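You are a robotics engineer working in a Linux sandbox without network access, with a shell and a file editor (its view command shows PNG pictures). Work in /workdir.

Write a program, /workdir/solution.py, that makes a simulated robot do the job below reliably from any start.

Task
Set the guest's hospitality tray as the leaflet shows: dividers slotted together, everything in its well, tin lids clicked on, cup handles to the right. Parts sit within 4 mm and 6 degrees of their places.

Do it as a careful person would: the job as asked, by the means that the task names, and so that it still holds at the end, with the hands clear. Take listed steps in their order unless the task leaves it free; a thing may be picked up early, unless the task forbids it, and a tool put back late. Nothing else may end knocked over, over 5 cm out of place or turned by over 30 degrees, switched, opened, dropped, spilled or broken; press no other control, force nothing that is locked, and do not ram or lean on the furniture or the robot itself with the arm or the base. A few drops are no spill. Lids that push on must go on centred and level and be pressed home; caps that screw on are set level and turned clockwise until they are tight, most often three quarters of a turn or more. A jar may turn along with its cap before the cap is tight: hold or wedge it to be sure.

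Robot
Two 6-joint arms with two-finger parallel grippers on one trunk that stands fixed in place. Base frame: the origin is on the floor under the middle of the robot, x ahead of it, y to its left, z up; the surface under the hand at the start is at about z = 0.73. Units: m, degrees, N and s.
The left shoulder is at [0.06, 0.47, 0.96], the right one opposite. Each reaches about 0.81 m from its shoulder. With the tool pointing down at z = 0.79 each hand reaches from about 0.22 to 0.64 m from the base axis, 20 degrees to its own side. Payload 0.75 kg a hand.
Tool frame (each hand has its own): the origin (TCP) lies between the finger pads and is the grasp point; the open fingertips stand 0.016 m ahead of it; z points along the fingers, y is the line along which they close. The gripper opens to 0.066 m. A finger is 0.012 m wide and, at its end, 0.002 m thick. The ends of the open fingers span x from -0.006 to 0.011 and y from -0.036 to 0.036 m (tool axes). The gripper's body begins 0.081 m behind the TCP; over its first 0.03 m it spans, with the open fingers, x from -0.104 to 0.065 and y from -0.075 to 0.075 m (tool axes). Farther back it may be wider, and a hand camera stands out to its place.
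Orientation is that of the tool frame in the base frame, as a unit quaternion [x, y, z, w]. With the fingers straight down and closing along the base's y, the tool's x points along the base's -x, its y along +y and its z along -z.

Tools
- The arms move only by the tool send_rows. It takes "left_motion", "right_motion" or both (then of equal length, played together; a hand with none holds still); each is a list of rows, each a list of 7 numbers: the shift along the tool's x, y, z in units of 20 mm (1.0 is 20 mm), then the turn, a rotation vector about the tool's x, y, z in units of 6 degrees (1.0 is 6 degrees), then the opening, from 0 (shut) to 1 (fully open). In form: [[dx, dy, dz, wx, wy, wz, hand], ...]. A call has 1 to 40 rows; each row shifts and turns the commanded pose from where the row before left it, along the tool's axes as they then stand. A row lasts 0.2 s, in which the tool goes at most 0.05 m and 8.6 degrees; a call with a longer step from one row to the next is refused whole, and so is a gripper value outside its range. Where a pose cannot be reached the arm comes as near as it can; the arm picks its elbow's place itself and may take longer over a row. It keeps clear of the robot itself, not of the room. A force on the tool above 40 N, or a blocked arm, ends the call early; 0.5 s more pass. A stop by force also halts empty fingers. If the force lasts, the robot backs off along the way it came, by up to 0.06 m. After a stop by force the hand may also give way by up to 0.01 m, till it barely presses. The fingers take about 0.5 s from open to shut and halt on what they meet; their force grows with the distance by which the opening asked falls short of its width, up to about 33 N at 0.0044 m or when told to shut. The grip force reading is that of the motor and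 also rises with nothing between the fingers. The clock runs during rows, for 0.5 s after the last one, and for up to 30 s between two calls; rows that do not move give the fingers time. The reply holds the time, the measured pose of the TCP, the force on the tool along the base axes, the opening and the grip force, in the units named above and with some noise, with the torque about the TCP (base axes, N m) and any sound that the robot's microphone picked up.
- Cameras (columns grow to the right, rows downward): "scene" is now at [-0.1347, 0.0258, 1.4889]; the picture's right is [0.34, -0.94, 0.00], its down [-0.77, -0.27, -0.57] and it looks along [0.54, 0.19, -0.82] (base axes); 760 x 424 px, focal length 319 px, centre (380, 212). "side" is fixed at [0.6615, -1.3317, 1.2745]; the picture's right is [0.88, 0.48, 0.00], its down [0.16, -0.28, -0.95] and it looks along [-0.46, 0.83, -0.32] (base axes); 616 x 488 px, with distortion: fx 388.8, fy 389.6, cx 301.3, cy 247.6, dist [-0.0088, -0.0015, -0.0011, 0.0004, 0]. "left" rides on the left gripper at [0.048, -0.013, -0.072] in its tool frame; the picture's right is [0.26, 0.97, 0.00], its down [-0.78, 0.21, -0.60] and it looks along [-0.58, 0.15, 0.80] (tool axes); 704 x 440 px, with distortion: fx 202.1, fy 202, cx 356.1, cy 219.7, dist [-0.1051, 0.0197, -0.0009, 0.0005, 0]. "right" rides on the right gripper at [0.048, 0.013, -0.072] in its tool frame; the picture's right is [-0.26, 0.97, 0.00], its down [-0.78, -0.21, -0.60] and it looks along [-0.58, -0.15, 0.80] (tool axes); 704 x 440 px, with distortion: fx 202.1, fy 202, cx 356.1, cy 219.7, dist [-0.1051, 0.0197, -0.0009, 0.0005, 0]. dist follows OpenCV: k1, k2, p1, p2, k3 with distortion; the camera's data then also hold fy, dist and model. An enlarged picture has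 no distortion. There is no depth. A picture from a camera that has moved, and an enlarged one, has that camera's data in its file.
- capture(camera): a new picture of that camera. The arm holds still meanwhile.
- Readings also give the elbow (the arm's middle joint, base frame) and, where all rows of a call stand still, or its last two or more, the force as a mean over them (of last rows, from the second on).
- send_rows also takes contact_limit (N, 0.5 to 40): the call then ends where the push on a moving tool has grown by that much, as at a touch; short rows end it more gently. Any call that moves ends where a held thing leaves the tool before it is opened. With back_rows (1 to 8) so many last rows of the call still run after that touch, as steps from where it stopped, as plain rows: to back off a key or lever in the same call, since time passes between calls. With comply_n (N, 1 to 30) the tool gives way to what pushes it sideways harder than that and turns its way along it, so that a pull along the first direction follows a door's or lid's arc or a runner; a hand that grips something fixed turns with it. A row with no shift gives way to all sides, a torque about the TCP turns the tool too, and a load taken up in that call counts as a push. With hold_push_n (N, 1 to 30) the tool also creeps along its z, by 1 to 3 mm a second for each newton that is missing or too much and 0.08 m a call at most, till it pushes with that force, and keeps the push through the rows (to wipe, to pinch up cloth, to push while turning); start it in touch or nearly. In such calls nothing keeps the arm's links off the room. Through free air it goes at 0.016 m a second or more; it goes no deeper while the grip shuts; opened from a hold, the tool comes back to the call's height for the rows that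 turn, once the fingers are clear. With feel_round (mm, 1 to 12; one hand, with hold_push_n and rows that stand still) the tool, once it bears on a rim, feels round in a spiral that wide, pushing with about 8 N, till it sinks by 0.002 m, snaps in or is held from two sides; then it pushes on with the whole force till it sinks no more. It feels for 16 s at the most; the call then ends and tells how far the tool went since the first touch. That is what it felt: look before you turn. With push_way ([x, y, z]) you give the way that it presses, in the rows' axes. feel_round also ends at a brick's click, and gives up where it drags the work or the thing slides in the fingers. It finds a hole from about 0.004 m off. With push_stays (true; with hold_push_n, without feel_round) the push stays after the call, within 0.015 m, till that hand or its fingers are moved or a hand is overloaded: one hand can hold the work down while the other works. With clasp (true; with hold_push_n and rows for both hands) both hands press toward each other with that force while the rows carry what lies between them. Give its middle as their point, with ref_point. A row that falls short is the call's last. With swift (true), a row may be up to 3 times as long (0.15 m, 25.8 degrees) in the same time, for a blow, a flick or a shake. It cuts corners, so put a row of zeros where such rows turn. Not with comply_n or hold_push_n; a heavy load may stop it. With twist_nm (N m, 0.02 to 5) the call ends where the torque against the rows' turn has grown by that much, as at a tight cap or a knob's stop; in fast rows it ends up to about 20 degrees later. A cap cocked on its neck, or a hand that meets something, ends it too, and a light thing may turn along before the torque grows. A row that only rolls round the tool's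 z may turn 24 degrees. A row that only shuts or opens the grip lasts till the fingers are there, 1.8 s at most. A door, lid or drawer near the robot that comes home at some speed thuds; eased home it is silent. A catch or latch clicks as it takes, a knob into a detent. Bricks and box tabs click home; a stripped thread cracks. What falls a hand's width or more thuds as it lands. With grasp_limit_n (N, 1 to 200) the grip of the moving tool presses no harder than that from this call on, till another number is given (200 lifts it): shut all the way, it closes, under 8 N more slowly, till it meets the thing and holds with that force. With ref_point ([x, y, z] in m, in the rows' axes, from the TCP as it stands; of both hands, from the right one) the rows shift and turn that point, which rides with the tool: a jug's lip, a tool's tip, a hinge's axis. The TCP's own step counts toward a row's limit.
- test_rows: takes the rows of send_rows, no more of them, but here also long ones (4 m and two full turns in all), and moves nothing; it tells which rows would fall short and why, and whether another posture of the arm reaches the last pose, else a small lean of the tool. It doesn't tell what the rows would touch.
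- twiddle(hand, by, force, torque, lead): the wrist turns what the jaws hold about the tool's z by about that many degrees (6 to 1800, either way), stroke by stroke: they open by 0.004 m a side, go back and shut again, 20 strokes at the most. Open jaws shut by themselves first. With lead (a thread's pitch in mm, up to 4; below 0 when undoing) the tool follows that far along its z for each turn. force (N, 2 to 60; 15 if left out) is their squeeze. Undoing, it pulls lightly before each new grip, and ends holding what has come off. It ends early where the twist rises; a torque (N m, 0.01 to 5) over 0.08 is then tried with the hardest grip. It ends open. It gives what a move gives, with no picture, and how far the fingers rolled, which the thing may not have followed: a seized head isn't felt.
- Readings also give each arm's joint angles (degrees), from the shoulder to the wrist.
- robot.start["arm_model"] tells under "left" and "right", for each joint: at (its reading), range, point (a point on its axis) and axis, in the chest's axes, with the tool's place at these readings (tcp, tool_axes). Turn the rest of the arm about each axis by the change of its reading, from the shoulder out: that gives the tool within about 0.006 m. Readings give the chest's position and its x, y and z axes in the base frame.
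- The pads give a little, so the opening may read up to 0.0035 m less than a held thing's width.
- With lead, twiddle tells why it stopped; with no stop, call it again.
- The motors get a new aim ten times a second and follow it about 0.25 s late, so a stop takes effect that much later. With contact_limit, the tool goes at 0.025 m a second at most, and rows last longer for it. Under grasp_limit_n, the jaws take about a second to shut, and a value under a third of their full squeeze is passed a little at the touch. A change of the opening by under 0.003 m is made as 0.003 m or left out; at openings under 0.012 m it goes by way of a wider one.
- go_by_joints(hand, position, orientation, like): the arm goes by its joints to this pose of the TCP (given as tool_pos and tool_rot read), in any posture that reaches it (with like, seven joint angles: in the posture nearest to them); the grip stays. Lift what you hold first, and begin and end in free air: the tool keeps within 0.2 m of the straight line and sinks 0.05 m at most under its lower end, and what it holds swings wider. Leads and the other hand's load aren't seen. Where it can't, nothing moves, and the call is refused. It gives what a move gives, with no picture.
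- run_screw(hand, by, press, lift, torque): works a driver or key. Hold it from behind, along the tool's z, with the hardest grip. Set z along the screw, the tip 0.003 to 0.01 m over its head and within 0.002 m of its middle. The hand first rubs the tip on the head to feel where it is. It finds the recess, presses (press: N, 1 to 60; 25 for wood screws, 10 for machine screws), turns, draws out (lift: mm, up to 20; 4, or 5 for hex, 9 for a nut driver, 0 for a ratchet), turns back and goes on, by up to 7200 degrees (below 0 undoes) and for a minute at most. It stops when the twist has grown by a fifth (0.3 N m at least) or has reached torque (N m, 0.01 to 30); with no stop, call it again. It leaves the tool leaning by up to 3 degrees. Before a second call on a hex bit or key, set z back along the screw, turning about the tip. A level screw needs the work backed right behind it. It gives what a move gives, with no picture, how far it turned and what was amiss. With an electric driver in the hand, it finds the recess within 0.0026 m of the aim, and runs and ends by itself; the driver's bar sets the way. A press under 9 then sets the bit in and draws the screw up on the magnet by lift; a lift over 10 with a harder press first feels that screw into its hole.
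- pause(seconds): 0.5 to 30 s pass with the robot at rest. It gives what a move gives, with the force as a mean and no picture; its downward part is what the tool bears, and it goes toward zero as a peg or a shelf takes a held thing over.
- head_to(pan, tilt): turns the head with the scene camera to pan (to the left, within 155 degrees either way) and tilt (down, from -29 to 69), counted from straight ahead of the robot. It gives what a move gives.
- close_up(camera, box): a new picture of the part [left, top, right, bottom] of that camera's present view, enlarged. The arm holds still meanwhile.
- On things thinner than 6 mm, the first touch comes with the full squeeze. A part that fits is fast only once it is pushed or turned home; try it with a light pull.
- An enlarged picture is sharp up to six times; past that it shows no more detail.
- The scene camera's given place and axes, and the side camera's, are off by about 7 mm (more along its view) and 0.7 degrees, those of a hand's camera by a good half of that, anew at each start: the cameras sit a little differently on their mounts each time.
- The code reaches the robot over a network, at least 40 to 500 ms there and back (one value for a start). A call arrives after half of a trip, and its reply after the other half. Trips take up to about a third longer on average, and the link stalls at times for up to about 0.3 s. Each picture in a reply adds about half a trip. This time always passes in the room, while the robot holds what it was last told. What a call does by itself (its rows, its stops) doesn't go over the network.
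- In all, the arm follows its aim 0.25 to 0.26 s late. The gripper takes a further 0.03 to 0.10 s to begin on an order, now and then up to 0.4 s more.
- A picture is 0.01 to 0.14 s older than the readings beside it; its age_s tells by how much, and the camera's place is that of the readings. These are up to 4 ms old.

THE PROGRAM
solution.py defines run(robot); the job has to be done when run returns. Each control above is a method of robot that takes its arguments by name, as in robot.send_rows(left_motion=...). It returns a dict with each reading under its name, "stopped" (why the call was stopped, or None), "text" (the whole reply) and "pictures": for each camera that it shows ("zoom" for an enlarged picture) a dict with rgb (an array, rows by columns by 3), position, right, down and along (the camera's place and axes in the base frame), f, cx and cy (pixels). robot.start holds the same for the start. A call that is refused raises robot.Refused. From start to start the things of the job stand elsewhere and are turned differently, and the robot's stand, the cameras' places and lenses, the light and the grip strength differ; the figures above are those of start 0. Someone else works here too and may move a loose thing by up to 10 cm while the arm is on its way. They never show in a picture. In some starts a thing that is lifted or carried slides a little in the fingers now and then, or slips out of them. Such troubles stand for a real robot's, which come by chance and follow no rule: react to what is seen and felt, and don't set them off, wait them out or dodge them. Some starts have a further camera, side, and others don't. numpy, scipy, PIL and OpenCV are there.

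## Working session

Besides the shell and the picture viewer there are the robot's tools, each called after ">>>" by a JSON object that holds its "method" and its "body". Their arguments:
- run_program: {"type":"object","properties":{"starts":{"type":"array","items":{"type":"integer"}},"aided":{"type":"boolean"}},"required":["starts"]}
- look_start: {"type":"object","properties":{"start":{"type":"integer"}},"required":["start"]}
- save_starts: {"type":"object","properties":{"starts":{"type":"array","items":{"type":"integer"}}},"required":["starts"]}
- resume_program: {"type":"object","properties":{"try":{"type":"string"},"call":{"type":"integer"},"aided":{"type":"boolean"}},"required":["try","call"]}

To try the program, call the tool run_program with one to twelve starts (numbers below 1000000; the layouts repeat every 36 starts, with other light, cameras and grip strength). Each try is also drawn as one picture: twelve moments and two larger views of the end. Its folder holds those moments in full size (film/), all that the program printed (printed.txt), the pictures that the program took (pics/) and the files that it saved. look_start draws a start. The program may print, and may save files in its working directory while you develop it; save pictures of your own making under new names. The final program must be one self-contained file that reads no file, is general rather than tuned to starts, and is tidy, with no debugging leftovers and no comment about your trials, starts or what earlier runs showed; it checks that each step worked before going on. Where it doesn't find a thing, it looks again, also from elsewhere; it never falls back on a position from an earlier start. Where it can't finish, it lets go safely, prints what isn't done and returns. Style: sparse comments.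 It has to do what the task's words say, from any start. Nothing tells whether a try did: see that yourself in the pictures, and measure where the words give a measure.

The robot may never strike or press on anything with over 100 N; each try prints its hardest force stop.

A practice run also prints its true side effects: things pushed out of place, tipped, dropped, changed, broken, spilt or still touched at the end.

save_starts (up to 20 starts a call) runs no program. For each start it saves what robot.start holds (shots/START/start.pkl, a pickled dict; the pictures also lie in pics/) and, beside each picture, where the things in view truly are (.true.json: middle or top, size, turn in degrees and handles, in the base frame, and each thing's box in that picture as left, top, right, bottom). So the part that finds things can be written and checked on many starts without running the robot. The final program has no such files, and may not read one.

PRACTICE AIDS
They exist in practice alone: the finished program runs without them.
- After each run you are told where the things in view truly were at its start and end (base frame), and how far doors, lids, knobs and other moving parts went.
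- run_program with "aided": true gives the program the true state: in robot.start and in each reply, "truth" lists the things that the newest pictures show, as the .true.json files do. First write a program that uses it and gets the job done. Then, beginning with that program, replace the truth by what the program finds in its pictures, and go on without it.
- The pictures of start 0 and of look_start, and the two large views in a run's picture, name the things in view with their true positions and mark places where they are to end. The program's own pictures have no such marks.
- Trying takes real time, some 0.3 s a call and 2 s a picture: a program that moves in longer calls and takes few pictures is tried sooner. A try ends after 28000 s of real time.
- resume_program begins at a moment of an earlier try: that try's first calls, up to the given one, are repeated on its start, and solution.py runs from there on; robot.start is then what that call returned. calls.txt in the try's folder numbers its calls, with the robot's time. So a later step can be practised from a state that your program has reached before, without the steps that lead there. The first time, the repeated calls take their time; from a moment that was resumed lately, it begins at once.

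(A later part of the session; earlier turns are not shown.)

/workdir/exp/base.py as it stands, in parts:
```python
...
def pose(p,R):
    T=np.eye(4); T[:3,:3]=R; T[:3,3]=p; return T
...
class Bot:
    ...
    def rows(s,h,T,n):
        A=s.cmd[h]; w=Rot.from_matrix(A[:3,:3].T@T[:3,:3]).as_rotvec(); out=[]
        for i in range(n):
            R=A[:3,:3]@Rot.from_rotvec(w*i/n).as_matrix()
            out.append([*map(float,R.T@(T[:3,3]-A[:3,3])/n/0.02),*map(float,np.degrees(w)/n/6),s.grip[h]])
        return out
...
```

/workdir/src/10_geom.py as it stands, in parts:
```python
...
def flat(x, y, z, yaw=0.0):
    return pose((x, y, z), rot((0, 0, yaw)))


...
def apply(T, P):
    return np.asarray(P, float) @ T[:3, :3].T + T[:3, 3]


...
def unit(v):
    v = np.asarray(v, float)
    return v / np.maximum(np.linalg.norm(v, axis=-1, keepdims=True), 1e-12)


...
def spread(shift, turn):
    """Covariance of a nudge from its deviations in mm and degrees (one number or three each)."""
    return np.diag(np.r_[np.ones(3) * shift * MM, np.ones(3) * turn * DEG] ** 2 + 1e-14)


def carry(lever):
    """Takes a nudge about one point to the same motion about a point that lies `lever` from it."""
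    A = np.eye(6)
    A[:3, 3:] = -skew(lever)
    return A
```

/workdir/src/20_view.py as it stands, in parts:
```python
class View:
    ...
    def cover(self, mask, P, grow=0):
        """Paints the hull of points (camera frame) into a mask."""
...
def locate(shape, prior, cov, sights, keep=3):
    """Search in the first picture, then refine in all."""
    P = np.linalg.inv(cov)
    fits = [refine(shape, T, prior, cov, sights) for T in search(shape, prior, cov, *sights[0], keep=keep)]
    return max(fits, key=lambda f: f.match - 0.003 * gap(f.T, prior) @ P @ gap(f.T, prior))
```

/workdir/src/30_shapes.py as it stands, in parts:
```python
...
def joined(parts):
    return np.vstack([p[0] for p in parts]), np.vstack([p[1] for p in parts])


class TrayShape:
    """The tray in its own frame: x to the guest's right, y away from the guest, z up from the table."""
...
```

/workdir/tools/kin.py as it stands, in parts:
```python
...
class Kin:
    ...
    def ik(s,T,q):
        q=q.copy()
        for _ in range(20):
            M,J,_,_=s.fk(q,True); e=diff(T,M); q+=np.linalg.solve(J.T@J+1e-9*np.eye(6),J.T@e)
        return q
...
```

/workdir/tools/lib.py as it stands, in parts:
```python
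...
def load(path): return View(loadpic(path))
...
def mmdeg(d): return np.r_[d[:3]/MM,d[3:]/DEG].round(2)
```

```bash
cd /workdir && cat exp/base.py && cat exp/fingcal.py && cat runs/006_start2/solution.py | tail -70 && cat tools/truth.py tools/mont.py tools/plot.py
```

```text
import numpy as np, cv2, pickle
from scipy.spatial.transform import Rotation as Rot
np.set_printoptions(precision=4, suppress=True, linewidth=200)
LOG=[]
def pose(p,R):
    T=np.eye(4); T[:3,:3]=R; T[:3,3]=p; return T
def down(yaw=0,tilt=0,az=0):
    R=Rot.from_euler('z',yaw,degrees=True).as_matrix()@np.diag([-1.,1,-1])
    a=np.radians(az)
    return Rot.from_rotvec(np.radians(tilt)*np.array([np.sin(a),-np.cos(a),0])).as_matrix()@R
class Bot:
    def __init__(s,robot):
        s.robot=robot; s.r=robot.start; s.n=0
        s.cmd={h:s.read(h) for h in('left','right')}; s.grip={'left':1.,'right':1.}
        LOG.append(('start',{k:v for k,v in robot.start.items() if k!='pictures'}))
    def call(s,name,tag=None,**kw):
        r=getattr(s.robot,name)(**kw); s.n+=1
        if 'left_tool_pos' in r: s.r=r
        LOG.append((name,dict(n=s.n,tag=tag,kw=kw,cmd={h:c.copy() for h,c in s.cmd.items()},state={k:v for k,v in s.r.items() if k not in('pictures','truth')},truth=r.get('truth'),text=r['text'],
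             pics={c:{k:v for k,v in p.items() if k!='rgb'} for c,p in r['pictures'].items()})))
        return r
    def read(s,h): return pose(s.r[h+'_tool_pos'],Rot.from_quat(s.r[h+'_tool_rot']).as_matrix())
    def rows(s,h,T,n):
        A=s.cmd[h]; w=Rot.from_matrix(A[:3,:3].T@T[:3,:3]).as_rotvec(); out=[]
        for i in range(n):
            R=A[:3,:3]@Rot.from_rotvec(w*i/n).as_matrix()
            out.append([*map(float,R.T@(T[:3,3]-A[:3,3])/n/0.02),*map(float,np.degrees(w)/n/6),s.grip[h]])
        return out
    def need(s,h,T,step,turn):
        A=s.cmd[h]
        return max(1,int(np.ceil(max(np.linalg.norm(T[:3,3]-A[:3,3])/step,np.degrees(Rot.from_matrix(A[:3,:3].T@T[:3,:3]).magnitude())/turn))))
    def move(s,goals,step=0.03,turn=8,hold=0,tag=None,**kw):
        n=max(s.need(h,T,step,turn) for h,T in goals.items())
        a={h+'_motion':s.rows(h,T,n)+[[0]*6+[s.grip[h]]]*hold for h,T in goals.items()}
        for h,T in goals.items(): s.cmd[h]=T.copy()
        return s.call('send_rows',tag=tag,**a,**kw)
    def err(s,h):
        M=s.read(h); C=s.cmd[h]
        return np.r_[(M[:3,3]-C[:3,3])*1000,np.degrees(Rot.from_matrix(M[:3,:3]@C[:3,:3].T).as_rotvec())].round(2)
    def zoom_at(s,p,P,k,tag=None):
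        d=np.array(P)-p['position']; z=d@p['along']
        u,v=p['cx']+p['f']*(d@p['right'])/z, p['cy']+p['f']*(d@p['down'])/z
        return s.call('close_up',tag=tag,camera='scene',box=[int(u-380/k),int(v-212/k),int(u+380/k),int(v+212/k)])
    def save(s): pickle.dump(LOG,open('log.pkl','wb'))
def look(b,cam,full,P,k,tag=None):
    p=full; d=np.array(P)-p['position']; x,y,z=d@p['right'],d@p['down'],d@p['along']; x/=z;y/=z
    if 'dist' in p:
        k1,k2=p['dist'][:2]; r=x*x+y*y; g=1+r*(k1+r*k2); x*=g;y*=g
    H,W=p['rgb'].shape[:2]
    u=np.clip(p['cx']+p['f']*x,W/2/k,W-W/2/k); v=np.clip(p['cy']+p['f']*y,H/2/k,H-H/2/k)
    return b.call('close_up',tag=tag,camera=cam,box=[int(u-W/2/k),int(v-H/2/k),int(u+W/2/k),int(v+H/2/k)])
def run(robot):
    b=Bot(robot)
    f=open('out.txt','w')
    def P(*a): print(*a,file=f,flush=True)
    try: go(b,P)
    finally: b.save()
import sys,time; sys.path.insert(0,'tools')
from lib import *
def toolpose(st,h): return pose(st[h+'_tool_pos'],Rotation.from_quat(st[h+'_tool_rot']).as_matrix())
g=dict(ax=6.,ay=0.,az=16.,bx=-6.,by=0.,bz=16.,cx=-15.,cy=0.,dx=10.,dy=19.,ey=1.5)
class Fing:
    size=0.03
    def __init__(s,w): s.w=w
    def outline(s,eye,step):
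        out=[]
        for k in(-1,1):
            P=lambda x,y,z: np.array([x,k*(s.w/2/MM+y),z])*MM
            A,B,C,D,E=P(g['ax'],g['ay'],g['az']),P(g['bx'],g['by'],g['bz']),P(g['cx'],g['cy'],-15),P(g['dx'],g['dy'],-8),P(g['ax'],g['ey'],g['az'])
            for a,b,n in((A,B,10),(B,C,20),(E,D,20)):
                t=np.linspace(0.12,0.9,n)[:,None]; out.append((a+(b-a)*t,np.tile(unit(b-a),(n,1))))
        return joined(out)
S=[]
for h in('left','right'):
    for s in range(36):
        st=pickle.load(open(f'shots/{s}/start.pkl','rb')); v=View(st['pictures'][h]); S.append([h,s,[(v,st[h+'_gripper_width'])],inv(toolpose(st,h))@v.told,np.eye(4)])
d='runs/005_start4/pics/'
S.append(['left',-1,[(load(d+n+'.png'),w) for n,w in(('060_left',.066),('052_left',.033),('054_left',.0129),('061_zoom',.066),('050_zoom',.066))],S[4][3],np.eye(4)])
# manual start for the line directions
from scipy.optimize import least_squares
v=S[-1][2][0][0]; C=S[-1][3]
obs={'A':[(-1,66,(284,161)),(1,66,(416,194)),(-1,33,(319,169)),(1,33,(387,186))],'B':[(-1,66,(284,180)),(1,66,(410,209)),(-1,33,(318,188)),(1,33,(381,201))],
'C':[(-1,66,(187,358)),(1,66,(437,380)),(-1,33,(250,368)),(1,33,(396,378))],'D':[(-1,66,(130,179)),(1,66,(520,267)),(-1,33,(190,194)),(1,33,(478,261))],
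'F':[(1,66,(575,275)),(1,33,(535,270))],'G':[(1,66,(610,300)),(1,33,(565,292))],'H':[(1,66,(625,338)),(1,33,(573,343))],'I':[(1,66,(455,392)),(1,33,(410,388)),(-1,66,(165,370)),(-1,33,(238,377))]}
def f(x):
    r=[x[:3]/3,(x[3:6]-[6,0.5,16])*2]
    for i,o in enumerate(obs.values()):
        p=x[3+3*i:6+3*i]
        r+=[v.pixels(apply(inv(C),(np.array([p[0],s*(w/2+p[1]),p[2]])+x[:3])*MM))-uv for s,w,uv in o]
    return np.concatenate(r)
x=least_squares(f,np.zeros(27)).x; print(x.reshape(-1,3).round(1),np.abs(f(x)).max()); X=x.reshape(-1,3)
g['bx'],g['by'],g['bz']=X[2]
c=X[2]+(X[3]-X[2])*(-15-X[2][2])/(X[3][2]-X[2][2]); g['cx'],g['cy']=c[:2]
c=X[1]+(X[4]-X[1])*(-8-X[1][2])/(X[4][2]-X[1][2]); g['dx'],g['dy']=c[:2]
cov=spread(2.5,0.25); keys=list(g); g0=dict(g)
for rep in range(2):
    for e in S:
        sh=Fing(e[2][0][1]); fit=locate(sh,np.eye(4),cov,[(e[2][0][0],e[3],None)]); e[4]=fit.T
    for it in range(6):
        H=np.zeros((len(keys)+6*len(S),)*2); b=np.zeros(len(H))
        for i,(h,s,vs,C,T) in enumerate(S):
            sl=slice(len(keys)+6*i,len(keys)+6*i+6); Pi=np.linalg.inv(cov); H[sl,sl]+=Pi; b[sl]-=Pi@gap(T,np.eye(4))
            for v,w in vs:
                sh=Fing(w); tc=inv(C)@T; P,t=sh.outline(0,0); ok=v.clear(v.pixels(apply(tc,P)))
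                uv,nn,J=sample(sh,T,v,C,None,0); o,wt=v.edges(uv,nn,4 if it<3 else 2)
                A=np.zeros((len(uv),len(H))); A[:,sl]=np.einsum('ni,nij->nj',nn,J)
                for j,k in enumerate(keys):
                    g[k]+=1e-5; P2,_=sh.outline(0,0); g[k]-=1e-5
                    A[:,j]=((v.pixels(apply(tc,P2))[ok]-uv)*nn).sum(1)/1e-5
                k=wt/(1+(o/(2 if it<3 else 0.7))**2)**2*(3 if s<0 else 1)
                H+=A.T@(A*k[:,None]); b+=A.T@(k*o)
        for j,k in enumerate(keys): H[j,j]+=0.3; b[j]+=0.3*(g0[k]-g[k])
        dd=np.linalg.solve(H,b)
        for j,k in enumerate(keys): g[k]+=dd[j]
        for i,e in enumerate(S): e[4]=nudge(e[4],dd[len(keys)+6*i:len(keys)+6*i+6])
    print({k:round(float(v),2) for k,v in g.items()})
R=[]
for h,s,vs,C,T in S:
    fit=refine(Fing(vs[0][1]),T,np.eye(4),cov,[(vs[0][0],C,None)],(2,)); R.append([fit.match,fit.rms,*mmdeg(gap(fit.T,np.eye(4)))])
R=np.array(R); print(R[:36].mean(0),R[:36].std(0),R[36:72].mean(0),R[36:72].std(0),R[-1],R[4],np.sort(R[:,0]).round(2),np.sqrt(np.diag(fit.cov))[:3]*1000,sep='\n')
e=S[-1]
show('a',grid([overlay(v,[(Fing(w),e[4],e[3],None)],1.0) for v,w in e[2][1:4]]+[overlay(S[40][2][0][0],[(Fing(0.066),S[40][4],S[40][3],None)],1.0)]))
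    return b.call('close_up',tag=tag,camera=cam,box=[int(u-W/2/k),int(v-H/2/k),int(u+W/2/k),int(v+H/2/k)])
def run(robot):
    b=Bot(robot)
    f=open('out.txt','w')
    def P(*a): print(*a,file=f,flush=True)
    try: go(b,P)
    finally: b.save()
def rot(a,t):
    K=np.array([[0,-a[2],a[1]],[a[2],0,-a[0]],[-a[1],a[0],0]]); return np.eye(3)+np.sin(t)*K+(1-np.cos(t))*K@K
def diff(A,B): return np.r_[A[:3,3]-B[:3,3],Rot.from_matrix(A[:3,:3]@B[:3,:3].T).as_rotvec()]
class Kin:
    def __init__(s,start,h):
        m=start['arm_model'][h]; j=[0,1,3,4,5,6]; s.h=h
        s.at=np.radians(m['at'])[j]; s.pt=np.array(m['point'])[j]+start['chest position']; s.ax=np.array(m['axis'])[j]
        s.ax/=np.linalg.norm(s.ax,axis=1)[:,None]
        u,_,v=np.linalg.svd(np.array(m['tool_axes']).T); s.T0=pose(np.array(m['tcp'])+start['chest position'],u@v)
    def fk(s,q,full=False):
        T=np.eye(4); P=[];A=[]
        for i in range(6):
            P.append(T[:3,:3]@s.pt[i]+T[:3,3]); A.append(T[:3,:3]@s.ax[i])
            R=rot(s.ax[i],q[i]-s.at[i]); T=T@pose(s.pt[i]-R@s.pt[i],R)
        T=T@s.T0
        if not full: return T
        P=np.array(P);A=np.array(A)
        return T,np.vstack([np.cross(A,T[:3,3]-P).T,A.T]),P,A
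    def ik(s,T,q):
        q=q.copy()
        for _ in range(20):
            M,J,_,_=s.fk(q,True); e=diff(T,M); q+=np.linalg.solve(J.T@J+1e-9*np.eye(6),J.T@e)
        return q
    def q(s,st):
        h=s.h; q0=np.radians(st[h+'_joint angles'])[[0,1,3,4,5,6]]; q=q0.copy()
        T=pose(st[h+'_tool_pos'],Rot.from_quat(st[h+'_tool_rot']).as_matrix())
        w=np.r_[[1/5e-5]*3,[1/6e-4]*3]
        for _ in range(3):
            M,J,P,A=s.fk(q,True)
            Je=np.zeros((3,6)); Je[:,:2]=np.cross(A[:2],P[2]-P[:2]).T
            H=np.vstack([J*w[:,None],Je/1e-4,np.eye(6)/5e-4]); r=np.r_[diff(T,M)*w,(st[h+'_elbow']-P[2])/1e-4,(q0-q)/5e-4]
            q+=np.linalg.lstsq(H,r,rcond=None)[0]
        s.res=r
        return q
def go(b,P):
    tr=[t for t in b.robot.start['truth'] if t['name']=='hospitality tray'][0]; x0,y0,_=tr['centre']
    park={'left':pose((0.25,0.68,1.05),down()),'right':pose((0.25,-0.68,1.05),down())}
    b.move(park)
    b.call('head_to',pan=float(np.degrees(np.arctan2(y0,x0+0.15))),tilt=52)
    p=b.call('capture',camera='scene')['pictures']['scene']
    look(b,'scene',p,(x0,y0,0.74),4,'tray')
    for dy in (-0.35,0.35):
        look(b,'scene',p,(x0+0.08,y0+dy,0.76),3,'side')
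    look(b,'scene',p,(x0+0.3,y0,0.85),5,'leaflet')
    rng=np.random.default_rng(0)
    for h,sg in (('right',-1),('left',1)):
        K=Kin(b.robot.start,h)
        b.move({h:pose((0.36,sg*0.1,1.05),down())})
        b.move({h:pose((x0-0.03,y0+sg*0.08,0.84),down())},hold=2)
        qc=K.ik(b.cmd[h],K.q(b.r)); amp=np.radians([0.9,2.0,1.3,0.9,0.9,0.9])
        n=14
        for t in list(range(1,n+1))+list(range(n-1,-n-1,-1))+list(range(-n+1,n+1)):
            b.move({h:K.fk(qc+amp*t/n)},hold=1,tag='stair_'+h)
            if t in(n,-n,0): b.call('capture',camera=h,tag='stairpic')
        for i in range(14):
            while True:
                Q=np.array([x0+rng.uniform(-0.08,0.05),y0+sg*rng.uniform(-0.12,0.16),rng.uniform(0.81,0.9)])
                d=Q[:2]-(0.06,sg*0.47); r=np.linalg.norm(d); tilt=0 if r<0.56 else min(35,(r-0.56)*330)
                if r<0.67: break
            b.move({h:pose(Q,down(rng.choice([0,0,0,-45,45,-80,80]),tilt,np.degrees(np.arctan2(d[1],d[0]))))},hold=2,tag='field')
            b.call('capture',camera=h,tag='field')
        b.move({h:pose((0.36,sg*0.1,1.05),down())})
        b.move({h:park[h]})
import json,glob,sys
def things(s):
    out=[]
    for f in sorted(glob.glob(f'/workdir/shots/{s}/pics/*.true.json')):
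        for t in json.load(open(f))['things']:
            if not any(o['name']==t['name'] and o['centre']==t['centre'] for o in out): out.append(t)
    return out
if __name__=='__main__':
    for s in sys.argv[1:]:
        print('start',s)
        for t in sorted(things(s),key=lambda t:t['name']): print('  ',{k:v for k,v in t.items() if k!='box'})
import sys, cv2, numpy as np
def mont(files, out, cols=2, scale=1.0, crop=None, label=True):
    ims=[]
    for f in files:
        im=cv2.imread(f) if isinstance(f,str) else f
        if crop: im=im[crop[1]:crop[3],crop[0]:crop[2]]
        im=cv2.resize(im,None,fx=scale,fy=scale,interpolation=cv2.INTER_CUBIC if scale>1 else cv2.INTER_AREA)
        if label and isinstance(f,str): cv2.putText(im,f[-34:],(3,12),cv2.FONT_HERSHEY_SIMPLEX,0.4,(0,255,255),1)
        ims.append(im)
    h=max(i.shape[0] for i in ims); w=max(i.shape[1] for i in ims)
    rows=(len(ims)+cols-1)//cols
    M=np.zeros((rows*h,cols*w,3),np.uint8)
    for k,i in enumerate(ims):
        M[(k//cols)*h:(k//cols)*h+i.shape[0],(k%cols)*w:(k%cols)*w+i.shape[1]]=i
    cv2.imwrite(out,M)
if __name__=='__main__':
    mont(sys.argv[4:],sys.argv[1],int(sys.argv[2]),float(sys.argv[3]))
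import numpy as np, cv2
def plot(series,title='',w=300,h=210,dots=True):
    im=np.full((h,w,3),255,np.uint8)
    X=np.concatenate([s[0] for s in series]);Y=np.concatenate([s[1] for s in series])
    x0,x1,y0,y1=X.min(),X.max(),Y.min(),Y.max(); x1+=1e-9;y1+=1e-9
    f=lambda x,y:(int(35+(x-x0)/(x1-x0)*(w-42)),int(h-18-(y-y0)/(y1-y0)*(h-36)))
    if y0<0<y1: cv2.line(im,f(x0,0),f(x1,0),(200,200,200))
    for k,s in enumerate(series):
        c=[(200,0,0),(0,140,0),(0,0,220),(200,120,0),(150,0,150),(0,150,150)][k%6]; p=[f(a,b) for a,b in zip(s[0],s[1])]
        if len(s)<3:
            for a,b in zip(p,p[1:]): cv2.line(im,a,b,c,1,cv2.LINE_AA)
        if dots:
            for a in p: cv2.circle(im,a,1,c,-1)
    for t,p in((title,(60,11)),('%.2f'%y1,(0,22)),('%.2f'%y0,(0,h-18)),('%.2f'%x0,(30,h-3)),('%.2f'%x1,(w-40,h-3))): cv2.putText(im,t,p,0,0.36,(0,0,0))
    return im
```

View /workdir/start0/pics/000_scene.png

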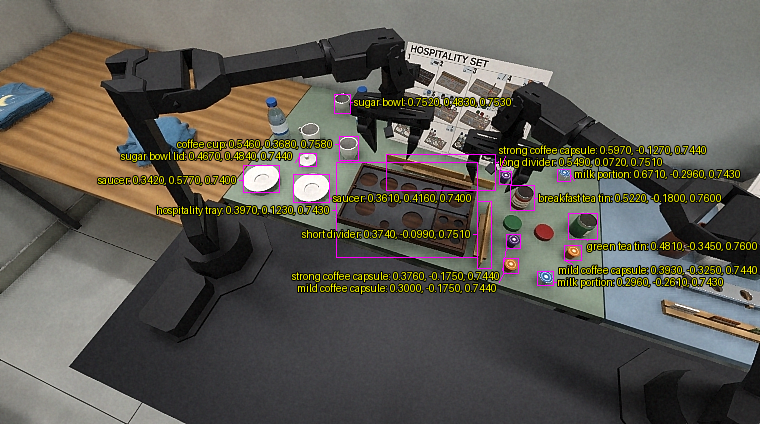

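```bash
cd /workdir && ls runs/006_start2/pics | head -30 && python tools/mont.py view/a.png 2 1.0 runs/006_start2/pics/00[3-7]_*.png runs/006_start13/pics/007_zoom.png
```

```text
000_left.json
000_left.png
000_right.json
000_right.png
000_scene.json
000_scene.png
000_side.json
000_side.png
004_scene.json
004_scene.png
005_zoom.json
005_zoom.png
006_zoom.json
006_zoom.png
007_zoom.json
007_zoom.png
008_zoom.json
008_zoom.png
029_right.json
029_right.png
047_right.json
047_right.png
064_right.json
064_right.png
082_right.json
082_right.png
100_right.json
100_right.png
102_right.json
102_right.png
```

View /workdir/view/a.png

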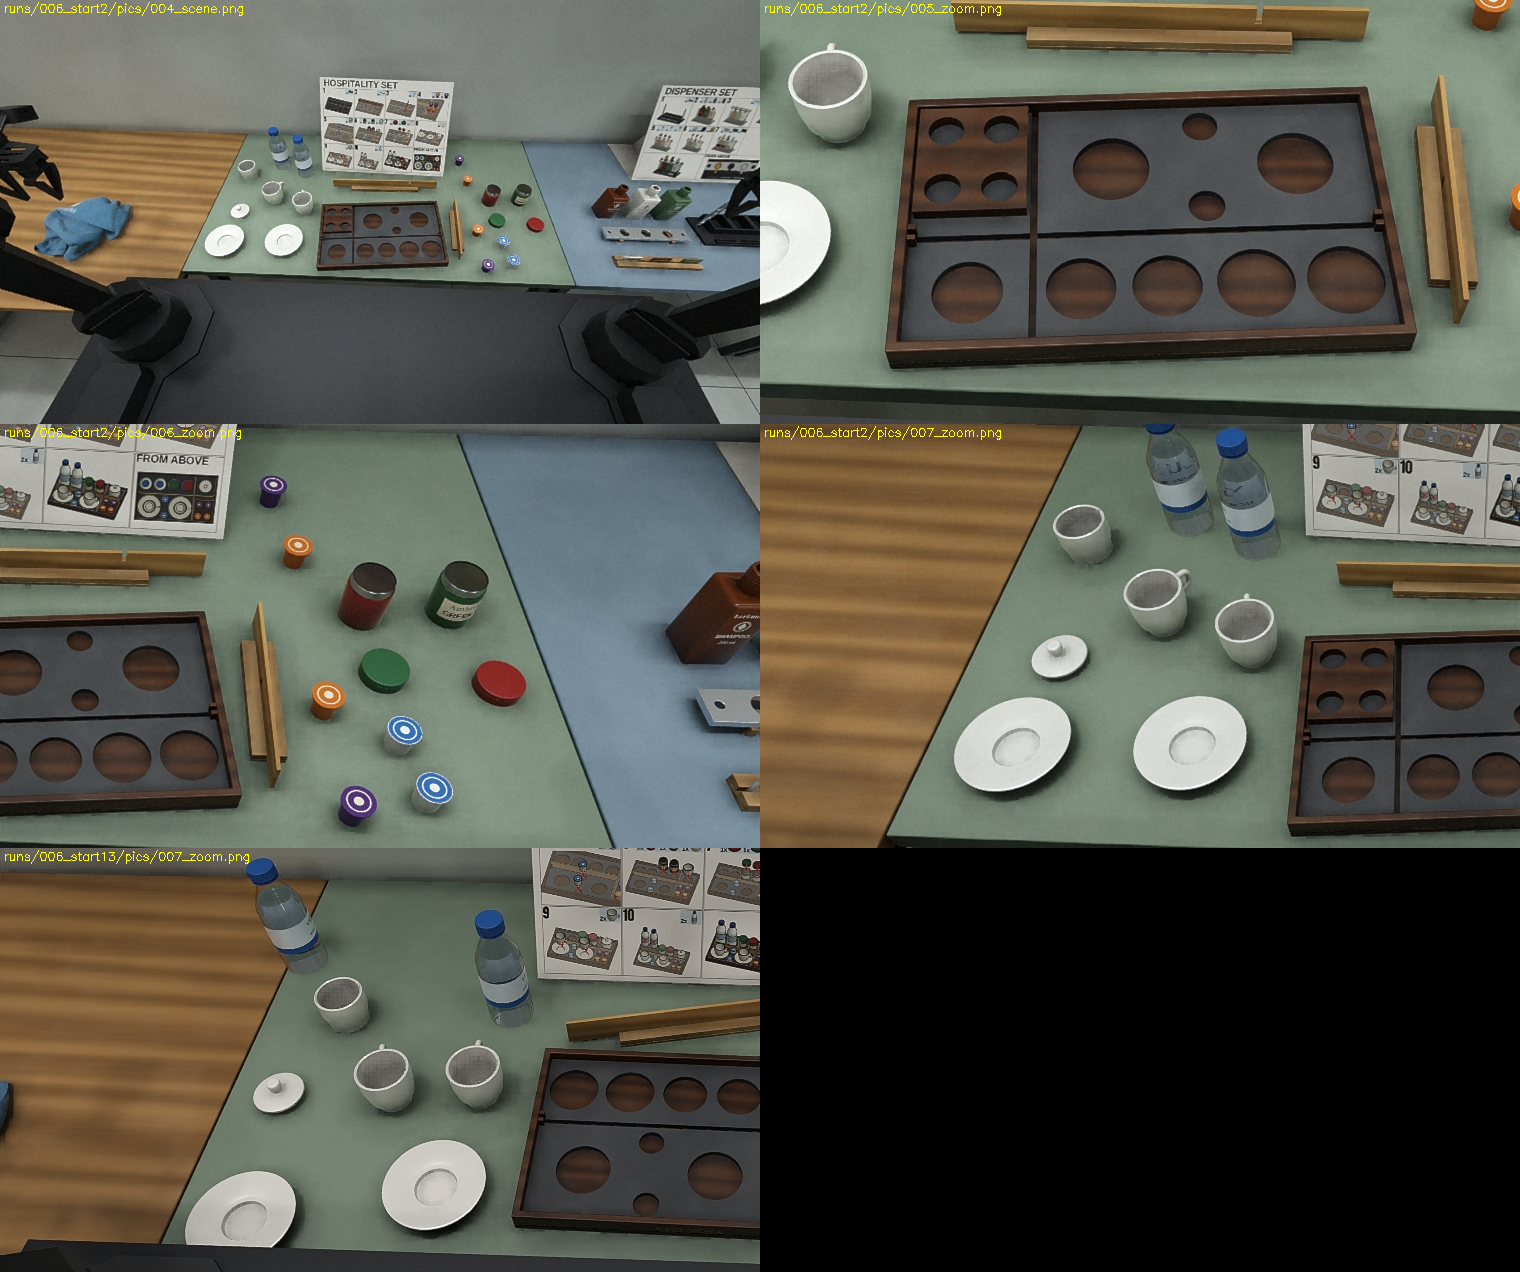

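```bash
cd /workdir && cat > exp/field.py <<'EOF'
import sys,time,os; sys.path.insert(0,'tools')
from kin import Kin
from lib import *
class Fing:
    size=0.03
    def __init__(s,w): s.w=w
    def outline(s,eye,step):
        out=[]
        for k in(-1,1):
            P=lambda x,y,z: np.array([x,k*(s.w/2/MM+y),z])*MM
            A,B,C,E,D=P(7.79,.26,16.73),P(-1.71,.08,16.32),P(-12.99,3.21,-15),P(7.79,2.39,16.73),P(12.88,12.79,-8)
            for a,b,n in((A,B,10),(B,C,20),(E,D,20)):
                t=np.linspace(0.12,0.9,n)[:,None]; out.append((a+(b-a)*t,np.tile(unit(b-a),(n,1))))
        return joined(out)
def toolpose(st,h): return pose(st[h+'_tool_pos'],Rotation.from_quat(st[h+'_tool_rot']).as_matrix())
def fingmask(v,M,w):
    for k in(-1,1):
        P=np.array([(7.8,0,16.7),(-1.7,0,16.3),(-13,3,-15),(7.8,2.4,16.7),(12.9,12.8,-8),(-24,5,-55),(9,30,-27),(19,32,-40),(21,33,-49),(15,34,-56),(-17,6,-60)],float)
        P[:,1]=k*(P[:,1]+w/2/MM)
        v.cover(v.blind,apply(inv(M),P*MM),5)
OUT={}
for s in(2,9,13):
    d=f'runs/006_start{s}/'; L=pickle.load(open(d+'log.pkl','rb')); st0=L[0][1]
    tr=[t for t in st0['truth'] if t['name']=='hospitality tray'][0]; print(tr)
    TT=flat(*tr['centre'][:2],0.73,np.radians(tr['turn'] if 'turn' in tr else tr['turn_deg']))
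    files=sorted(glob.glob(d+'pics/*.png')); files=[f for f in files if '000_' not in f]
    calls=[c for n,c in L[1:] if c['pics']]
    assert len(files)==len(calls)
    for h in('left','right'):
        K=Kin(st0,h); v=load(d+f'pics/000_{h}.png'); M=inv(toolpose(st0,h))@v.told
        f=locate(Fing(st0[h+'_gripper_width']),np.eye(4),spread(np.array([3.5,3.5,5]),0.35),[(v,M,None)]); M2=inv(f.T)@M
        print(s,h,'mount',mmdeg(gap(f.T,np.eye(4))),f.match)
        E=np.eye(4); rows=[]
        for fn,c in zip(files,calls):
            if h not in c['pics']: continue
            v=load(fn); T=toolpose(c['state'],h); fingmask(v,M2,c['state'][h+'_gripper_width'])
            C=T@M2
            A=carry(TT[:3,3]-T[:3,3])
            fit=locate(TrayShape(),TT,A@spread(5,2)@A.T,[(v,C,v.blind)])
            Tt=TT@inv(fit.T)@T
            q=K.q(c['state']); qt=K.ik(Tt,q)
            print(c['tag'],round(fit.match,2),mmdeg(gap(Tt,T)),np.degrees(qt-q).round(2),np.degrees(q).round(0))
            rows.append(dict(tag=c['tag'],q=q,T=T,Tt=Tt,match=fit.match,cov=fit.cov,qc=K.ik(c['cmd'][h],q),TT=TT))
        OUT[s,h]=(st0,rows)
pickle.dump(OUT,open('exp/field.pkl','wb'))
EOF
python exp/field.py
```

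```text
{'name': 'hospitality tray', 'centre': [0.385, 0.016, 0.743], 'size': [0.36, 0.22, 0.026], 'yaw': 95.0, 'tilt': 0, 'foot_top_z': [0.73, 0.756]}Traceback (most recent call last):
  File "/workdir/exp/field.py", line 25, in <module>
    TT=flat(*tr['centre'][:2],0.73,np.radians(tr['turn'] if 'turn' in tr else tr['turn_deg']))
                                                                              ~~^^^^^^^^^^^^
KeyError: 'turn_deg'
```

```bash
cd /workdir && sed -i "s/tr\['turn'\] if 'turn' in tr else tr\['turn_deg'\]/tr['yaw']/" exp/field.py && python exp/field.py
```

```text
{'name': 'hospitality tray', 'centre': [0.385, 0.016, 0.743], 'size': [0.36, 0.22, 0.026], 'yaw': 95.0, 'tilt': 0, 'foot_top_z': [0.73, 0.756]}
2 left mount [ 0.93 -0.37 -2.95  0.08 -0.06 -0.01] 1.0
stairpic 0.91 [-2.82 -2.06  0.64 -1.28  0.76  2.93] [-0.23 -0.41  0.61  1.76 -0.73  1.78] [52. 34. 86.  1. 63. 52.]
stairpic 0.9 [-3.14 -1.98  1.05 -1.28  0.77  2.94] [-0.19 -0.45  0.6   1.71 -0.63  1.93] [52. 34. 86.  0. 62. 52.]
stairpic 0.96 [-2.78 -1.25  0.96 -1.34  0.95  2.94] [-0.26 -0.48  0.68  1.68 -0.65  1.89] [51. 32. 84. -1. 61. 51.]
stairpic 0.93 [-2.85 -1.74  0.94 -1.31  0.95  2.82] [-0.21 -0.46  0.64  1.66 -0.68  1.87] [51. 32. 85.  0. 62. 52.]
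stairpic 0.9 [-2.81 -2.11  0.82 -1.22  0.83  2.88] [-0.23 -0.42  0.6   1.75 -0.71  1.76] [52. 34. 86.  1. 63. 53.]
field 0.95 [-2.72 -0.89  0.82 -1.32  0.46  2.97] [-0.21 -0.68  1.07  1.41 -0.97  2.13] [ 45.  37.  78.   0.  65. -35.]
field 0.92 [-2.71 -2.45  1.17 -1.22  0.89  2.76] [-0.15 -0.44  0.63  1.49 -0.89  2.13] [ 62.  46.  63.  -0.  71. 142.]
field 0.95 [-2.85 -1.72  0.68 -1.19  0.5   3.1 ] [-0.13 -0.51  0.8   1.43 -0.91  2.2 ] [ 49.  33.  89.  -0.  59. -31.]
field 0.91 [-2.3  -1.36  2.34 -1.43  1.38  2.67] [-0.18 -0.64  0.86  1.52 -0.8   2.06] [60. 50. 57. -0. 60. 60.]
field 0.94 [-1.79 -1.39  1.9  -1.61  1.18  2.68] [-0.34 -0.76  1.14  1.72 -1.11  1.97] [ 57.  50.  52.  -0.  72. 136.]
field 0.93 [-1.74 -0.39  1.79 -1.69  1.18  2.8 ] [-0.32 -0.77  1.23  1.63 -1.02  2.  ] [52. 50. 56. -0. 61. 52.]
field 0.96 [-3.26 -1.38  0.56 -1.3   0.51  3.03] [-0.17 -0.6   0.95  1.53 -0.92  2.08] [44. 29. 91.  0. 60. -1.]
field 0.94 [-2.53 -1.52  1.72 -1.53  1.08  2.69] [-0.32 -0.76  1.09  1.77 -1.02  1.95] [ 56.  46.  55.  -0.  79. 135.]
field 0.94 [-2.97 -0.71  0.88 -1.26  0.34  3.05] [-0.21 -0.75  1.18  1.35 -0.99  2.21] [ 40.  35.  81.  -0.  65. -41.]
field 0.94 [-3.01 -0.99  1.26 -1.41  0.67  2.69] [-0.21 -0.82  1.24  1.46 -1.11  2.08] [ 54.  39.  65.  -0.  76. -27.]
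field 0.96 [-3.61 -2.05  1.01 -1.4   0.58  2.75] [-0.1  -0.6   0.85  1.53 -0.9   2.06] [ 51.  31.  83.  -0.  68. 130.]
field 0.9 [-3.5  -2.44  0.62 -1.32  0.75  2.84] [-0.1  -0.44  0.61  1.56 -0.79  2.12] [ 55.  26.  88.  -0.  68. 134.]
field 0.95 [-2.82 -0.52  0.82 -1.26  0.51  3.03] [-0.29 -0.68  1.06  1.52 -0.84  1.97] [39. 35. 84.  0. 61. -6.]
field 0.94 [-2.68 -1.33  0.78 -1.65  0.7   2.88] [-0.36 -0.7   1.11  1.85 -1.05  1.75] [ 43.  35.  77.   0.  68. 123.]
2 right mount [ 1.29 -6.07  0.71  0.22  0.01 -0.23] 1.0
stairpic 0.89 [-1.77 -3.84  2.01  2.49  2.9  -5.11] [-1.71 -1.13  1.78  4.34 -0.9   1.42] [55. 39. 78.  0. 67. 55.]
stairpic 0.91 [-1.71 -3.75  1.81  2.54  2.93 -5.16] [-1.71 -1.12  1.77  4.4  -0.95  1.46] [54. 39. 77. -0. 66. 54.]
stairpic 0.92 [-1.76 -3.9   1.8   2.68  3.03 -4.96] [-1.69 -1.11  1.71  4.43 -0.86  1.46] [53. 37. 76. -1. 65. 53.]
stairpic 0.92 [-1.63 -3.88  1.45  2.63  3.05 -4.9 ] [-1.69 -1.12  1.81  4.36 -1.    1.43] [54. 37. 77. -1. 66. 54.]
stairpic 0.88 [-1.6  -3.74  1.81  2.47  2.97 -5.18] [-1.72 -1.13  1.81  4.34 -0.98  1.47] [55. 39. 78.  0. 67. 55.]
field 0.96 [ 1.36 -6.43  1.71  2.79  3.67 -4.47] [-1.49 -1.53  2.79  4.42 -1.64  1.54] [58. 51. 59. -0. 50. 58.]
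field 0.9 [-1.57 -2.37  2.47  3.05  2.5  -4.91] [-1.66 -1.03  1.44  4.28 -0.82  1.57] [45. 36. 77. -0. 68. 45.]
field 0.92 [-2.38 -3.06  2.38  2.75  3.27 -3.61] [-1.48 -1.55  2.54  4.22 -1.25  1.65] [53. 47. 48. -0. 83. 53.]
field 0.93 [-0.79 -3.77  1.29  1.35  2.32 -5.98] [-1.45 -0.55  0.76  3.41  0.05  2.38] [ 56.  31.  96.  -1.  53. 136.]
field 0.92 [ 0.21 -7.13  1.72  3.21  4.   -3.68] [-1.3  -2.02  3.71  4.3  -2.31  1.61] [59. 46. 55. -0. 48. 58.]
field 0.95 [-1.49 -4.25  1.54  2.32  3.01 -4.55] [-1.38 -1.61  2.87  3.86 -1.67  2.  ] [ 60.  51.  55.  -1.  72. 105.]
field 0.87 [-2.44 -4.2   1.58  2.36  3.07 -4.93] [-1.65 -1.26  1.99  4.32 -1.05  1.51] [58. 35. 78. -1. 68. 58.]
field 0.9 [-4.44 -2.29 -1.23  2.83  1.92 -5.08] [-1.37 -1.18  2.23  3.83 -1.82  2.02] [48. 23. 91. -0. 67.  3.]
field 0.91 [-1.89 -3.42  2.23  2.82  3.36 -4.2 ] [-1.7  -1.16  1.81  4.51 -0.74  1.44] [51. 43. 60. -0. 77.  6.]
field 0.83 [-2.01 -4.04  1.66  2.31  3.06 -5.1 ] [-1.72 -1.14  1.78  4.35 -0.91  1.45] [57. 34. 82. -1. 66. 57.]
field 0.87 [-2.22 -3.94  1.88  2.54  3.5  -3.76] [-1.58 -1.5   2.48  4.33 -1.18  1.51] [58. 44. 54. -1. 82. 59.]
field 0.88 [-1.94 -4.69  1.23  2.28  3.34 -4.59] [-1.64 -1.32  2.32  4.33 -1.15  1.51] [ 57.  44.  65.  -1.  72. -23.]
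field 0.9 [-0.53 -5.13  1.98  2.78  3.55 -4.13] [-1.45 -1.67  2.94  4.27 -1.71  1.65] [57. 48. 56. -0. 61. 58.]
field 0.83 [-1.26 -4.76  1.32  2.11  3.29 -5.31] [-1.75 -0.97  1.67  4.45 -0.63  1.44] [ 57.  43.  74.  -1.  64. -22.]
{'name': 'hospitality tray', 'centre': [0.352, -0.043, 0.743], 'size': [0.36, 0.22, 0.026], 'yaw': -91.0, 'tilt': 0, 'foot_top_z': [0.73, 0.756]}
9 left mount [-1.79 -0.53  5.11  0.    0.07  0.03] 0.99
stairpic 0.91 [ 2.11  3.08 -0.03  1.07  0.36 -2.13] [-0.24  0.44 -0.76 -0.4   1.42 -2.2 ] [60. 39. 77.  1. 67. 60.]
stairpic 0.91 [ 1.85  2.94 -0.2   0.98  0.34 -2.12] [-0.22  0.4  -0.69 -0.37  1.3  -2.17] [59. 39. 75.  0. 66. 59.]
stairpic 0.9 [ 1.91  2.93 -0.45  1.07  0.21 -2.05] [-0.21  0.38 -0.62 -0.39  1.2  -2.15] [58. 38. 74. -1. 66. 58.]
stairpic 0.9 [ 1.81  2.99 -0.64  1.09  0.16 -2.09] [-0.21  0.41 -0.63 -0.41  1.22 -2.15] [59. 38. 75. -0. 66. 58.]
stairpic 0.91 [ 2.1   2.93 -0.29  1.    0.34 -2.17] [-0.24  0.45 -0.74 -0.39  1.34 -2.21] [60. 39. 77.  1. 67. 60.]
field 0.9 [ 1.88  2.6  -0.3   0.51  0.74 -2.03] [-0.41  0.45 -0.8   0.2   1.22 -2.49] [ 52.  41.  70.   0.  68. -28.]
field 0.93 [ 2.65  2.8  -0.71  1.59  0.28 -2.06] [-0.29  1.   -1.92 -0.15  2.47 -2.31] [ 68.  50.  55.   0.  67. 148.]
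field 0.9 [ 1.57  2.7  -0.3   0.57  0.57 -2.02] [-0.35  0.31 -0.49  0.08  1.02 -2.44] [ 57.  38.  81.   0.  63. -23.]
field 0.91 [ 2.54  2.77 -1.88  1.46 -0.72 -1.66] [-0.22  0.46 -0.8  -0.41  1.34 -1.99] [65. 50. 60. -0. 45. 65.]
field 0.95 [ 2.46  2.82 -1.17  1.68  0.01 -1.93] [-0.32  0.92 -1.84 -0.04  2.4  -2.34] [ 62.  49.  56.  -0.  58. 142.]
field 0.96 [ 1.99  3.22 -2.39  1.39 -0.48 -1.75] [-0.22  0.49 -0.74 -0.39  1.26 -2.05] [58. 50. 58. -0. 49. 58.]
field 0.94 [ 1.34  2.81 -0.53  0.62  0.56 -2.1 ] [-0.31  0.26 -0.35 -0.08  0.86 -2.37] [52. 33. 85.  0. 63.  7.]
field 0.95 [ 2.07  2.88 -0.47  1.45  0.27 -1.93] [-0.23  1.02 -1.96 -0.24  2.42 -2.19] [ 61.  47.  53.   0.  72. 141.]
field 0.94 [ 1.68  2.46 -0.24  0.57  0.89 -2.05] [-0.41  0.56 -0.96  0.2   1.39 -2.58] [ 47.  38.  76.   0.  68. -33.]
field 0.94 [ 1.25  3.25 -0.35  0.73  0.26 -2.08] [-0.24  0.12 -0.17 -0.11  0.79 -2.29] [ 60.  47.  50.   0.  83. -20.]
field 0.94 [ 1.16  2.52 -0.15  1.37  0.49 -2.02] [-0.13  0.71 -1.22 -0.38  1.95 -2.05] [ 58.  37.  74.  -0.  71. 138.]
field 0.93 [ 2.01  2.26 -0.33  1.54  0.62 -2.21] [-0.21  0.86 -1.41 -0.3   2.12 -2.27] [ 62.  32.  78.  -0.  71. 142.]
field 0.85 [ 1.09  2.56 -0.24  0.79  0.47 -2.18] [-0.24  0.31 -0.53 -0.16  1.04 -2.36] [47. 37. 79. -0. 63.  3.]
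field 0.93 [ 1.91  3.27 -0.56  1.16  0.98 -1.96] [-0.4   0.9  -1.52  0.03  2.17 -2.39] [ 51.  39.  70.   0.  71. 131.]
9 right mount [ 2.9  -3.39 -0.6   0.15  0.06 -0.16] 1.0
stairpic 0.93 [-3.76  7.22  0.5   2.22 -1.51 -2.46] [ 0.89 -0.89  1.42  0.25 -3.15  3.17] [54. 27. 98.  0. 57. 54.]
stairpic 0.94 [-3.82  7.07  1.12  2.29 -1.54 -2.44] [ 0.87 -1.02  1.55  0.22 -3.22  3.21] [53. 27. 98. -0. 57. 53.]
stairpic 0.91 [-3.86  7.08  1.87  2.39 -1.41 -2.35] [ 0.91 -1.11  1.62  0.07 -3.23  3.31] [52. 26. 96. -1. 56. 52.]
stairpic 0.92 [-4.    7.15  1.01  2.27 -1.45 -2.45] [ 0.91 -1.02  1.59  0.15 -3.25  3.28] [53. 25. 97. -0. 57. 53.]
stairpic 0.93 [-3.57  7.24  0.38  2.18 -1.48 -2.43] [ 0.88 -0.89  1.42  0.24 -3.18  3.16] [54. 27. 99.  0. 57. 54.]
field 0.9 [-4.97  7.2   1.54  2.5  -1.13 -2.32] [ 0.71 -1.49  2.64  0.32 -3.81  2.95] [58. 51. 57. -1. 72. 58.]
field 0.96 [-2.75  6.2   1.04  1.97 -1.92 -2.38] [ 0.76 -1.23  1.86  0.22 -3.32  3.06] [43. 25. 97. -0. 60. 43.]
field 0.93 [-3.65  6.96  1.2   2.4  -1.27 -2.26] [ 0.66 -1.25  1.96  0.42 -3.38  2.81] [52. 32. 74. -0. 73. 52.]
field 0.93 [-3.52  7.71  0.88  1.74 -1.14 -2.41] [ 1.04 -0.49  0.61  0.15 -2.14  3.39] [ 55.  22. 113.  -0.  47. 135.]
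field 0.92 [-4.92  6.21  2.62  2.79 -0.73 -2.15] [ 0.61 -1.8   3.13  0.36 -3.94  2.81] [58. 47. 50. -1. 75. 59.]
field 0.85 [-4.53  7.95  1.26  2.03 -0.85 -2.37] [ 0.8  -0.63  0.91  0.29 -2.41  3.09] [ 60.  41.  80.  -1.  61. 105.]
field 0.96 [-4.32  7.2   0.89  2.46 -1.22 -2.46] [ 0.89 -0.97  1.41  0.26 -3.12  3.26] [58. 23. 98. -1. 60. 58.]
field 0.91 [-3.19  6.18  0.28  2.59 -1.7  -2.41] [ 0.75 -1.35  1.91  0.53 -3.55  2.87] [ 46.  12. 108.  -0.  60.   1.]
field 0.95 [-3.78  6.38  1.33  2.74 -1.28 -2.29] [ 0.61 -1.4   2.18  0.63 -3.67  2.63] [51. 29. 85. -0. 66.  6.]
field 0.96 [-4.29  7.19  0.99  2.37 -1.37 -2.49] [ 0.95 -0.96  1.39  0.21 -3.08  3.34] [ 56.  22. 101.  -0.  57.  57.]
field 0.94 [-4.16  7.64  1.27  2.39 -0.97 -2.3 ] [ 0.72 -0.9   1.3   0.42 -2.92  2.91] [58. 29. 81. -1. 70. 59.]
field 0.92 [-4.23  6.18  1.28  2.87 -0.66 -2.29] [ 0.46 -1.24  1.98  1.06 -3.52  2.22] [ 56.  31.  88.  -1.  61. -23.]
field 0.9 [-4.78  7.07  1.35  2.47 -1.19 -2.34] [ 0.74 -1.34  2.28  0.26 -3.58  2.98] [57. 43. 64. -0. 72. 57.]
field 0.9 [-3.98  6.83  0.94  2.79 -0.87 -2.51] [ 0.55 -1.01  1.64  0.96 -3.4   2.48] [ 57.  31.  95.  -1.  55. -22.]
{'name': 'hospitality tray', 'centre': [0.361, 0.018, 0.743], 'size': [0.36, 0.22, 0.026], 'yaw': -91.0, 'tilt': 0, 'foot_top_z': [0.73, 0.756]}
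13 left mount [ 3.98  3.37  0.21 -0.28  0.03  0.4 ] 0.98
stairpic 0.88 [ 1.92  2.25 -2.35  1.34 -1.6  -1.47] [ 0.56  0.25  0.1  -2.4  -0.13  0.41] [55. 31. 92.  1. 61. 54.]
stairpic 0.89 [ 1.7   1.97 -2.31  1.47 -1.55 -1.59] [ 0.62  0.27  0.05 -2.46 -0.06  0.34] [54. 31. 90.  0. 60. 54.]
stairpic 0.89 [ 1.23  1.28 -2.33  1.53 -1.57 -1.46] [ 0.7   0.3   0.02 -2.48 -0.05  0.41] [53. 30. 89. -1. 60. 53.]
stairpic 0.87 [ 1.57  1.72 -2.49  1.42 -1.56 -1.4 ] [ 0.6   0.31  0.02 -2.38 -0.06  0.37] [54. 30. 90.  0. 60. 54.]
stairpic 0.87 [ 1.83  2.   -2.36  1.43 -1.54 -1.52] [ 0.59  0.26  0.08 -2.4  -0.13  0.38] [55. 31. 91.  1. 61. 55.]
field 0.86 [ 2.02  2.13 -1.76  1.33 -0.85 -1.37] [ 0.29  0.4  -0.34 -1.72  0.4  -0.31] [ 47.  34.  84.   0.  62. -33.]
field 0.89 [ 2.42  1.57 -3.37  1.5  -1.73 -1.19] [ 0.5   0.69 -0.58 -2.32  0.57  0.18] [ 64.  44.  68.  -0.  68. 144.]
field 0.83 [ 1.6   2.18 -2.15  1.38 -1.03 -1.44] [ 0.43  0.36 -0.12 -2.02  0.2   0.14] [ 51.  30.  94.   0.  57. -28.]
field 0.88 [ 1.37  1.73 -4.22  1.4  -1.98 -1.07] [ 0.62  0.38  0.13 -2.6  -0.17  0.34] [62. 50. 57. -0. 65. 62.]
field 0.89 [ 1.68  0.57 -3.52  1.9  -1.82 -0.89] [ 0.71  1.08 -1.34 -2.58  1.02  0.24] [ 59.  50.  51.  -0.  77. 138.]
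field 0.96 [ 1.18  1.46 -3.29  1.62 -1.68 -1.06] [ 0.58  0.3   0.06 -2.41 -0.1   0.21] [54. 50. 55.  0. 67. 54.]
field 0.9 [ 0.98  1.92 -1.65  1.25 -1.12 -1.49] [ 0.49  0.12  0.17 -1.94 -0.16  0.05] [46. 26. 96.  0. 58.  1.]
field 0.91 [ 2.02  0.67 -2.87  1.95 -1.69 -1.  ] [ 0.72  0.89 -1.03 -2.59  0.9   0.37] [ 58.  42.  63.  -0.  75. 138.]
field 0.88 [ 2.4   1.79 -1.59  1.4  -0.48 -1.44] [ 0.24  0.61 -0.72 -1.55  0.7  -0.49] [ 41.  32.  87.   0.  62. -39.]
field 0.93 [ 1.71  1.78 -2.68  1.44 -1.31 -1.13] [ 0.48  0.38 -0.11 -1.99  0.19 -0.03] [ 56.  35.  72.  -0.  73. -24.]
field 0.94 [ 1.76  1.05 -2.37  1.75 -1.6  -1.35] [ 0.76  0.6  -0.48 -2.56  0.46  0.49] [ 53.  28.  88.   0.  65. 133.]
field 0.92 [ 1.8   0.84 -2.75  1.71 -1.75 -1.3 ] [ 0.85  0.59 -0.34 -2.67  0.31  0.66] [ 57.  23.  93.   0.  65. 137.]
field 0.92 [-0.7   0.23 -4.32  1.38 -1.69 -1.08] [ 0.5   0.31  0.17 -2.24 -0.19 -0.03] [59. 47. 56. -0. 43. 59.]
field 0.9 [ 0.69 -0.07 -4.38  2.04 -1.75 -0.92] [ 0.68  0.94 -1.06 -2.73  0.85  0.3 ] [ 57.  47.  54.  -0.  57. 137.]
13 right mount [ 1.08 -2.43  1.25 -0.02  0.07  0.08] 0.98
stairpic 0.96 [-2.4   1.33  0.35  2.15  1.35 -1.51] [-0.66 -0.73  1.29  2.64 -1.63 -0.49] [57. 37. 82.  1. 65. 57.]
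stairpic 0.96 [-2.39  1.17  0.14  2.1   1.23 -1.41] [-0.63 -0.75  1.36  2.56 -1.67 -0.5 ] [57. 37. 81. -0. 64. 57.]
stairpic 0.94 [-2.09  1.03  0.45  2.16  1.28 -1.25] [-0.62 -0.79  1.37  2.53 -1.68 -0.44] [56. 35. 80. -1. 63. 56.]
stairpic 0.95 [-2.38  1.3   0.22  2.21  1.3  -1.27] [-0.62 -0.76  1.36  2.6  -1.72 -0.47] [56. 35. 81. -0. 64. 56.]
stairpic 0.97 [-2.39  1.43 -0.06  2.26  1.41 -1.41] [-0.67 -0.7   1.32  2.69 -1.7  -0.53] [57. 37. 82.  0. 65. 57.]
field 0.97 [ 0.02 -0.54  1.33  2.04  1.33 -1.09] [-0.66 -1.02  1.99  2.46 -2.1  -0.41] [60. 51. 59. -0. 54. 60.]
field 0.97 [-2.05  0.98 -0.09  2.53  0.91 -1.35] [-0.73 -0.81  1.5   2.65 -1.81 -0.61] [47. 33. 82.  0. 66. 47.]
field 0.96 [-2.28  1.19  0.5   2.33  1.49 -0.53] [-0.67 -1.19  2.16  2.62 -2.04 -0.6 ] [55. 45. 51.  0. 83. 55.]
field 0.94 [-2.26  1.28 -0.2   1.6   1.39 -1.79] [-0.59 -0.3   0.61  2.58 -0.89 -0.4 ] [ 59.  29. 100.  -0.  52. 139.]
field 0.96 [-0.07 -0.95  1.59  2.01  1.18 -0.83] [-0.57 -1.1   2.1   2.22 -2.12 -0.26] [61. 46. 56. -0. 52. 61.]
field 0.94 [-2.19  1.14  0.36  1.85  1.75 -0.93] [-0.61 -0.69  1.3   2.55 -1.39 -0.43] [ 62.  50.  57.  -1.  72. 107.]
field 0.98 [-2.7   1.53  0.36  2.12  1.66 -1.32] [-0.63 -0.74  1.26  2.65 -1.6  -0.44] [61. 33. 81. -0. 67. 61.]
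field 0.95 [-3.41  2.02 -0.57  2.6   1.1  -1.39] [-0.61 -0.83  1.47  2.73 -1.94 -0.45] [51. 20. 96. -0. 65.  6.]
field 0.95 [-2.52  0.97  0.37  2.59  1.39 -0.9 ] [-0.76 -1.16  2.07  2.87 -2.17 -0.72] [54. 39. 66. -0. 74.  9.]
field 0.97 [-2.43  1.48  0.11  2.11  1.5  -1.38] [-0.65 -0.7   1.24  2.65 -1.66 -0.5 ] [59. 32. 86. -0. 64. 59.]
field 0.91 [-2.35  1.32  0.3   2.12  1.75 -0.59] [-0.68 -0.89  1.59  2.66 -1.69 -0.6 ] [61. 42. 58. -0. 80. 61.]
field 0.93 [-2.46  1.01  0.52  2.46  1.92 -1.15] [-0.83 -0.93  1.7   3.16 -1.92 -0.9 ] [ 59.  42.  70.  -0.  69. -20.]
field 0.96 [-1.29  0.09  1.12  2.22  1.41 -0.81] [-0.66 -1.14  2.14  2.56 -2.12 -0.52] [60. 48. 55. -0. 65. 60.]
field 0.9 [-2.34  1.09  0.27  2.39  1.68 -1.48] [-0.8  -0.83  1.56  3.1  -1.93 -0.9 ] [ 60.  41.  78.  -0.  63. -20.]
```

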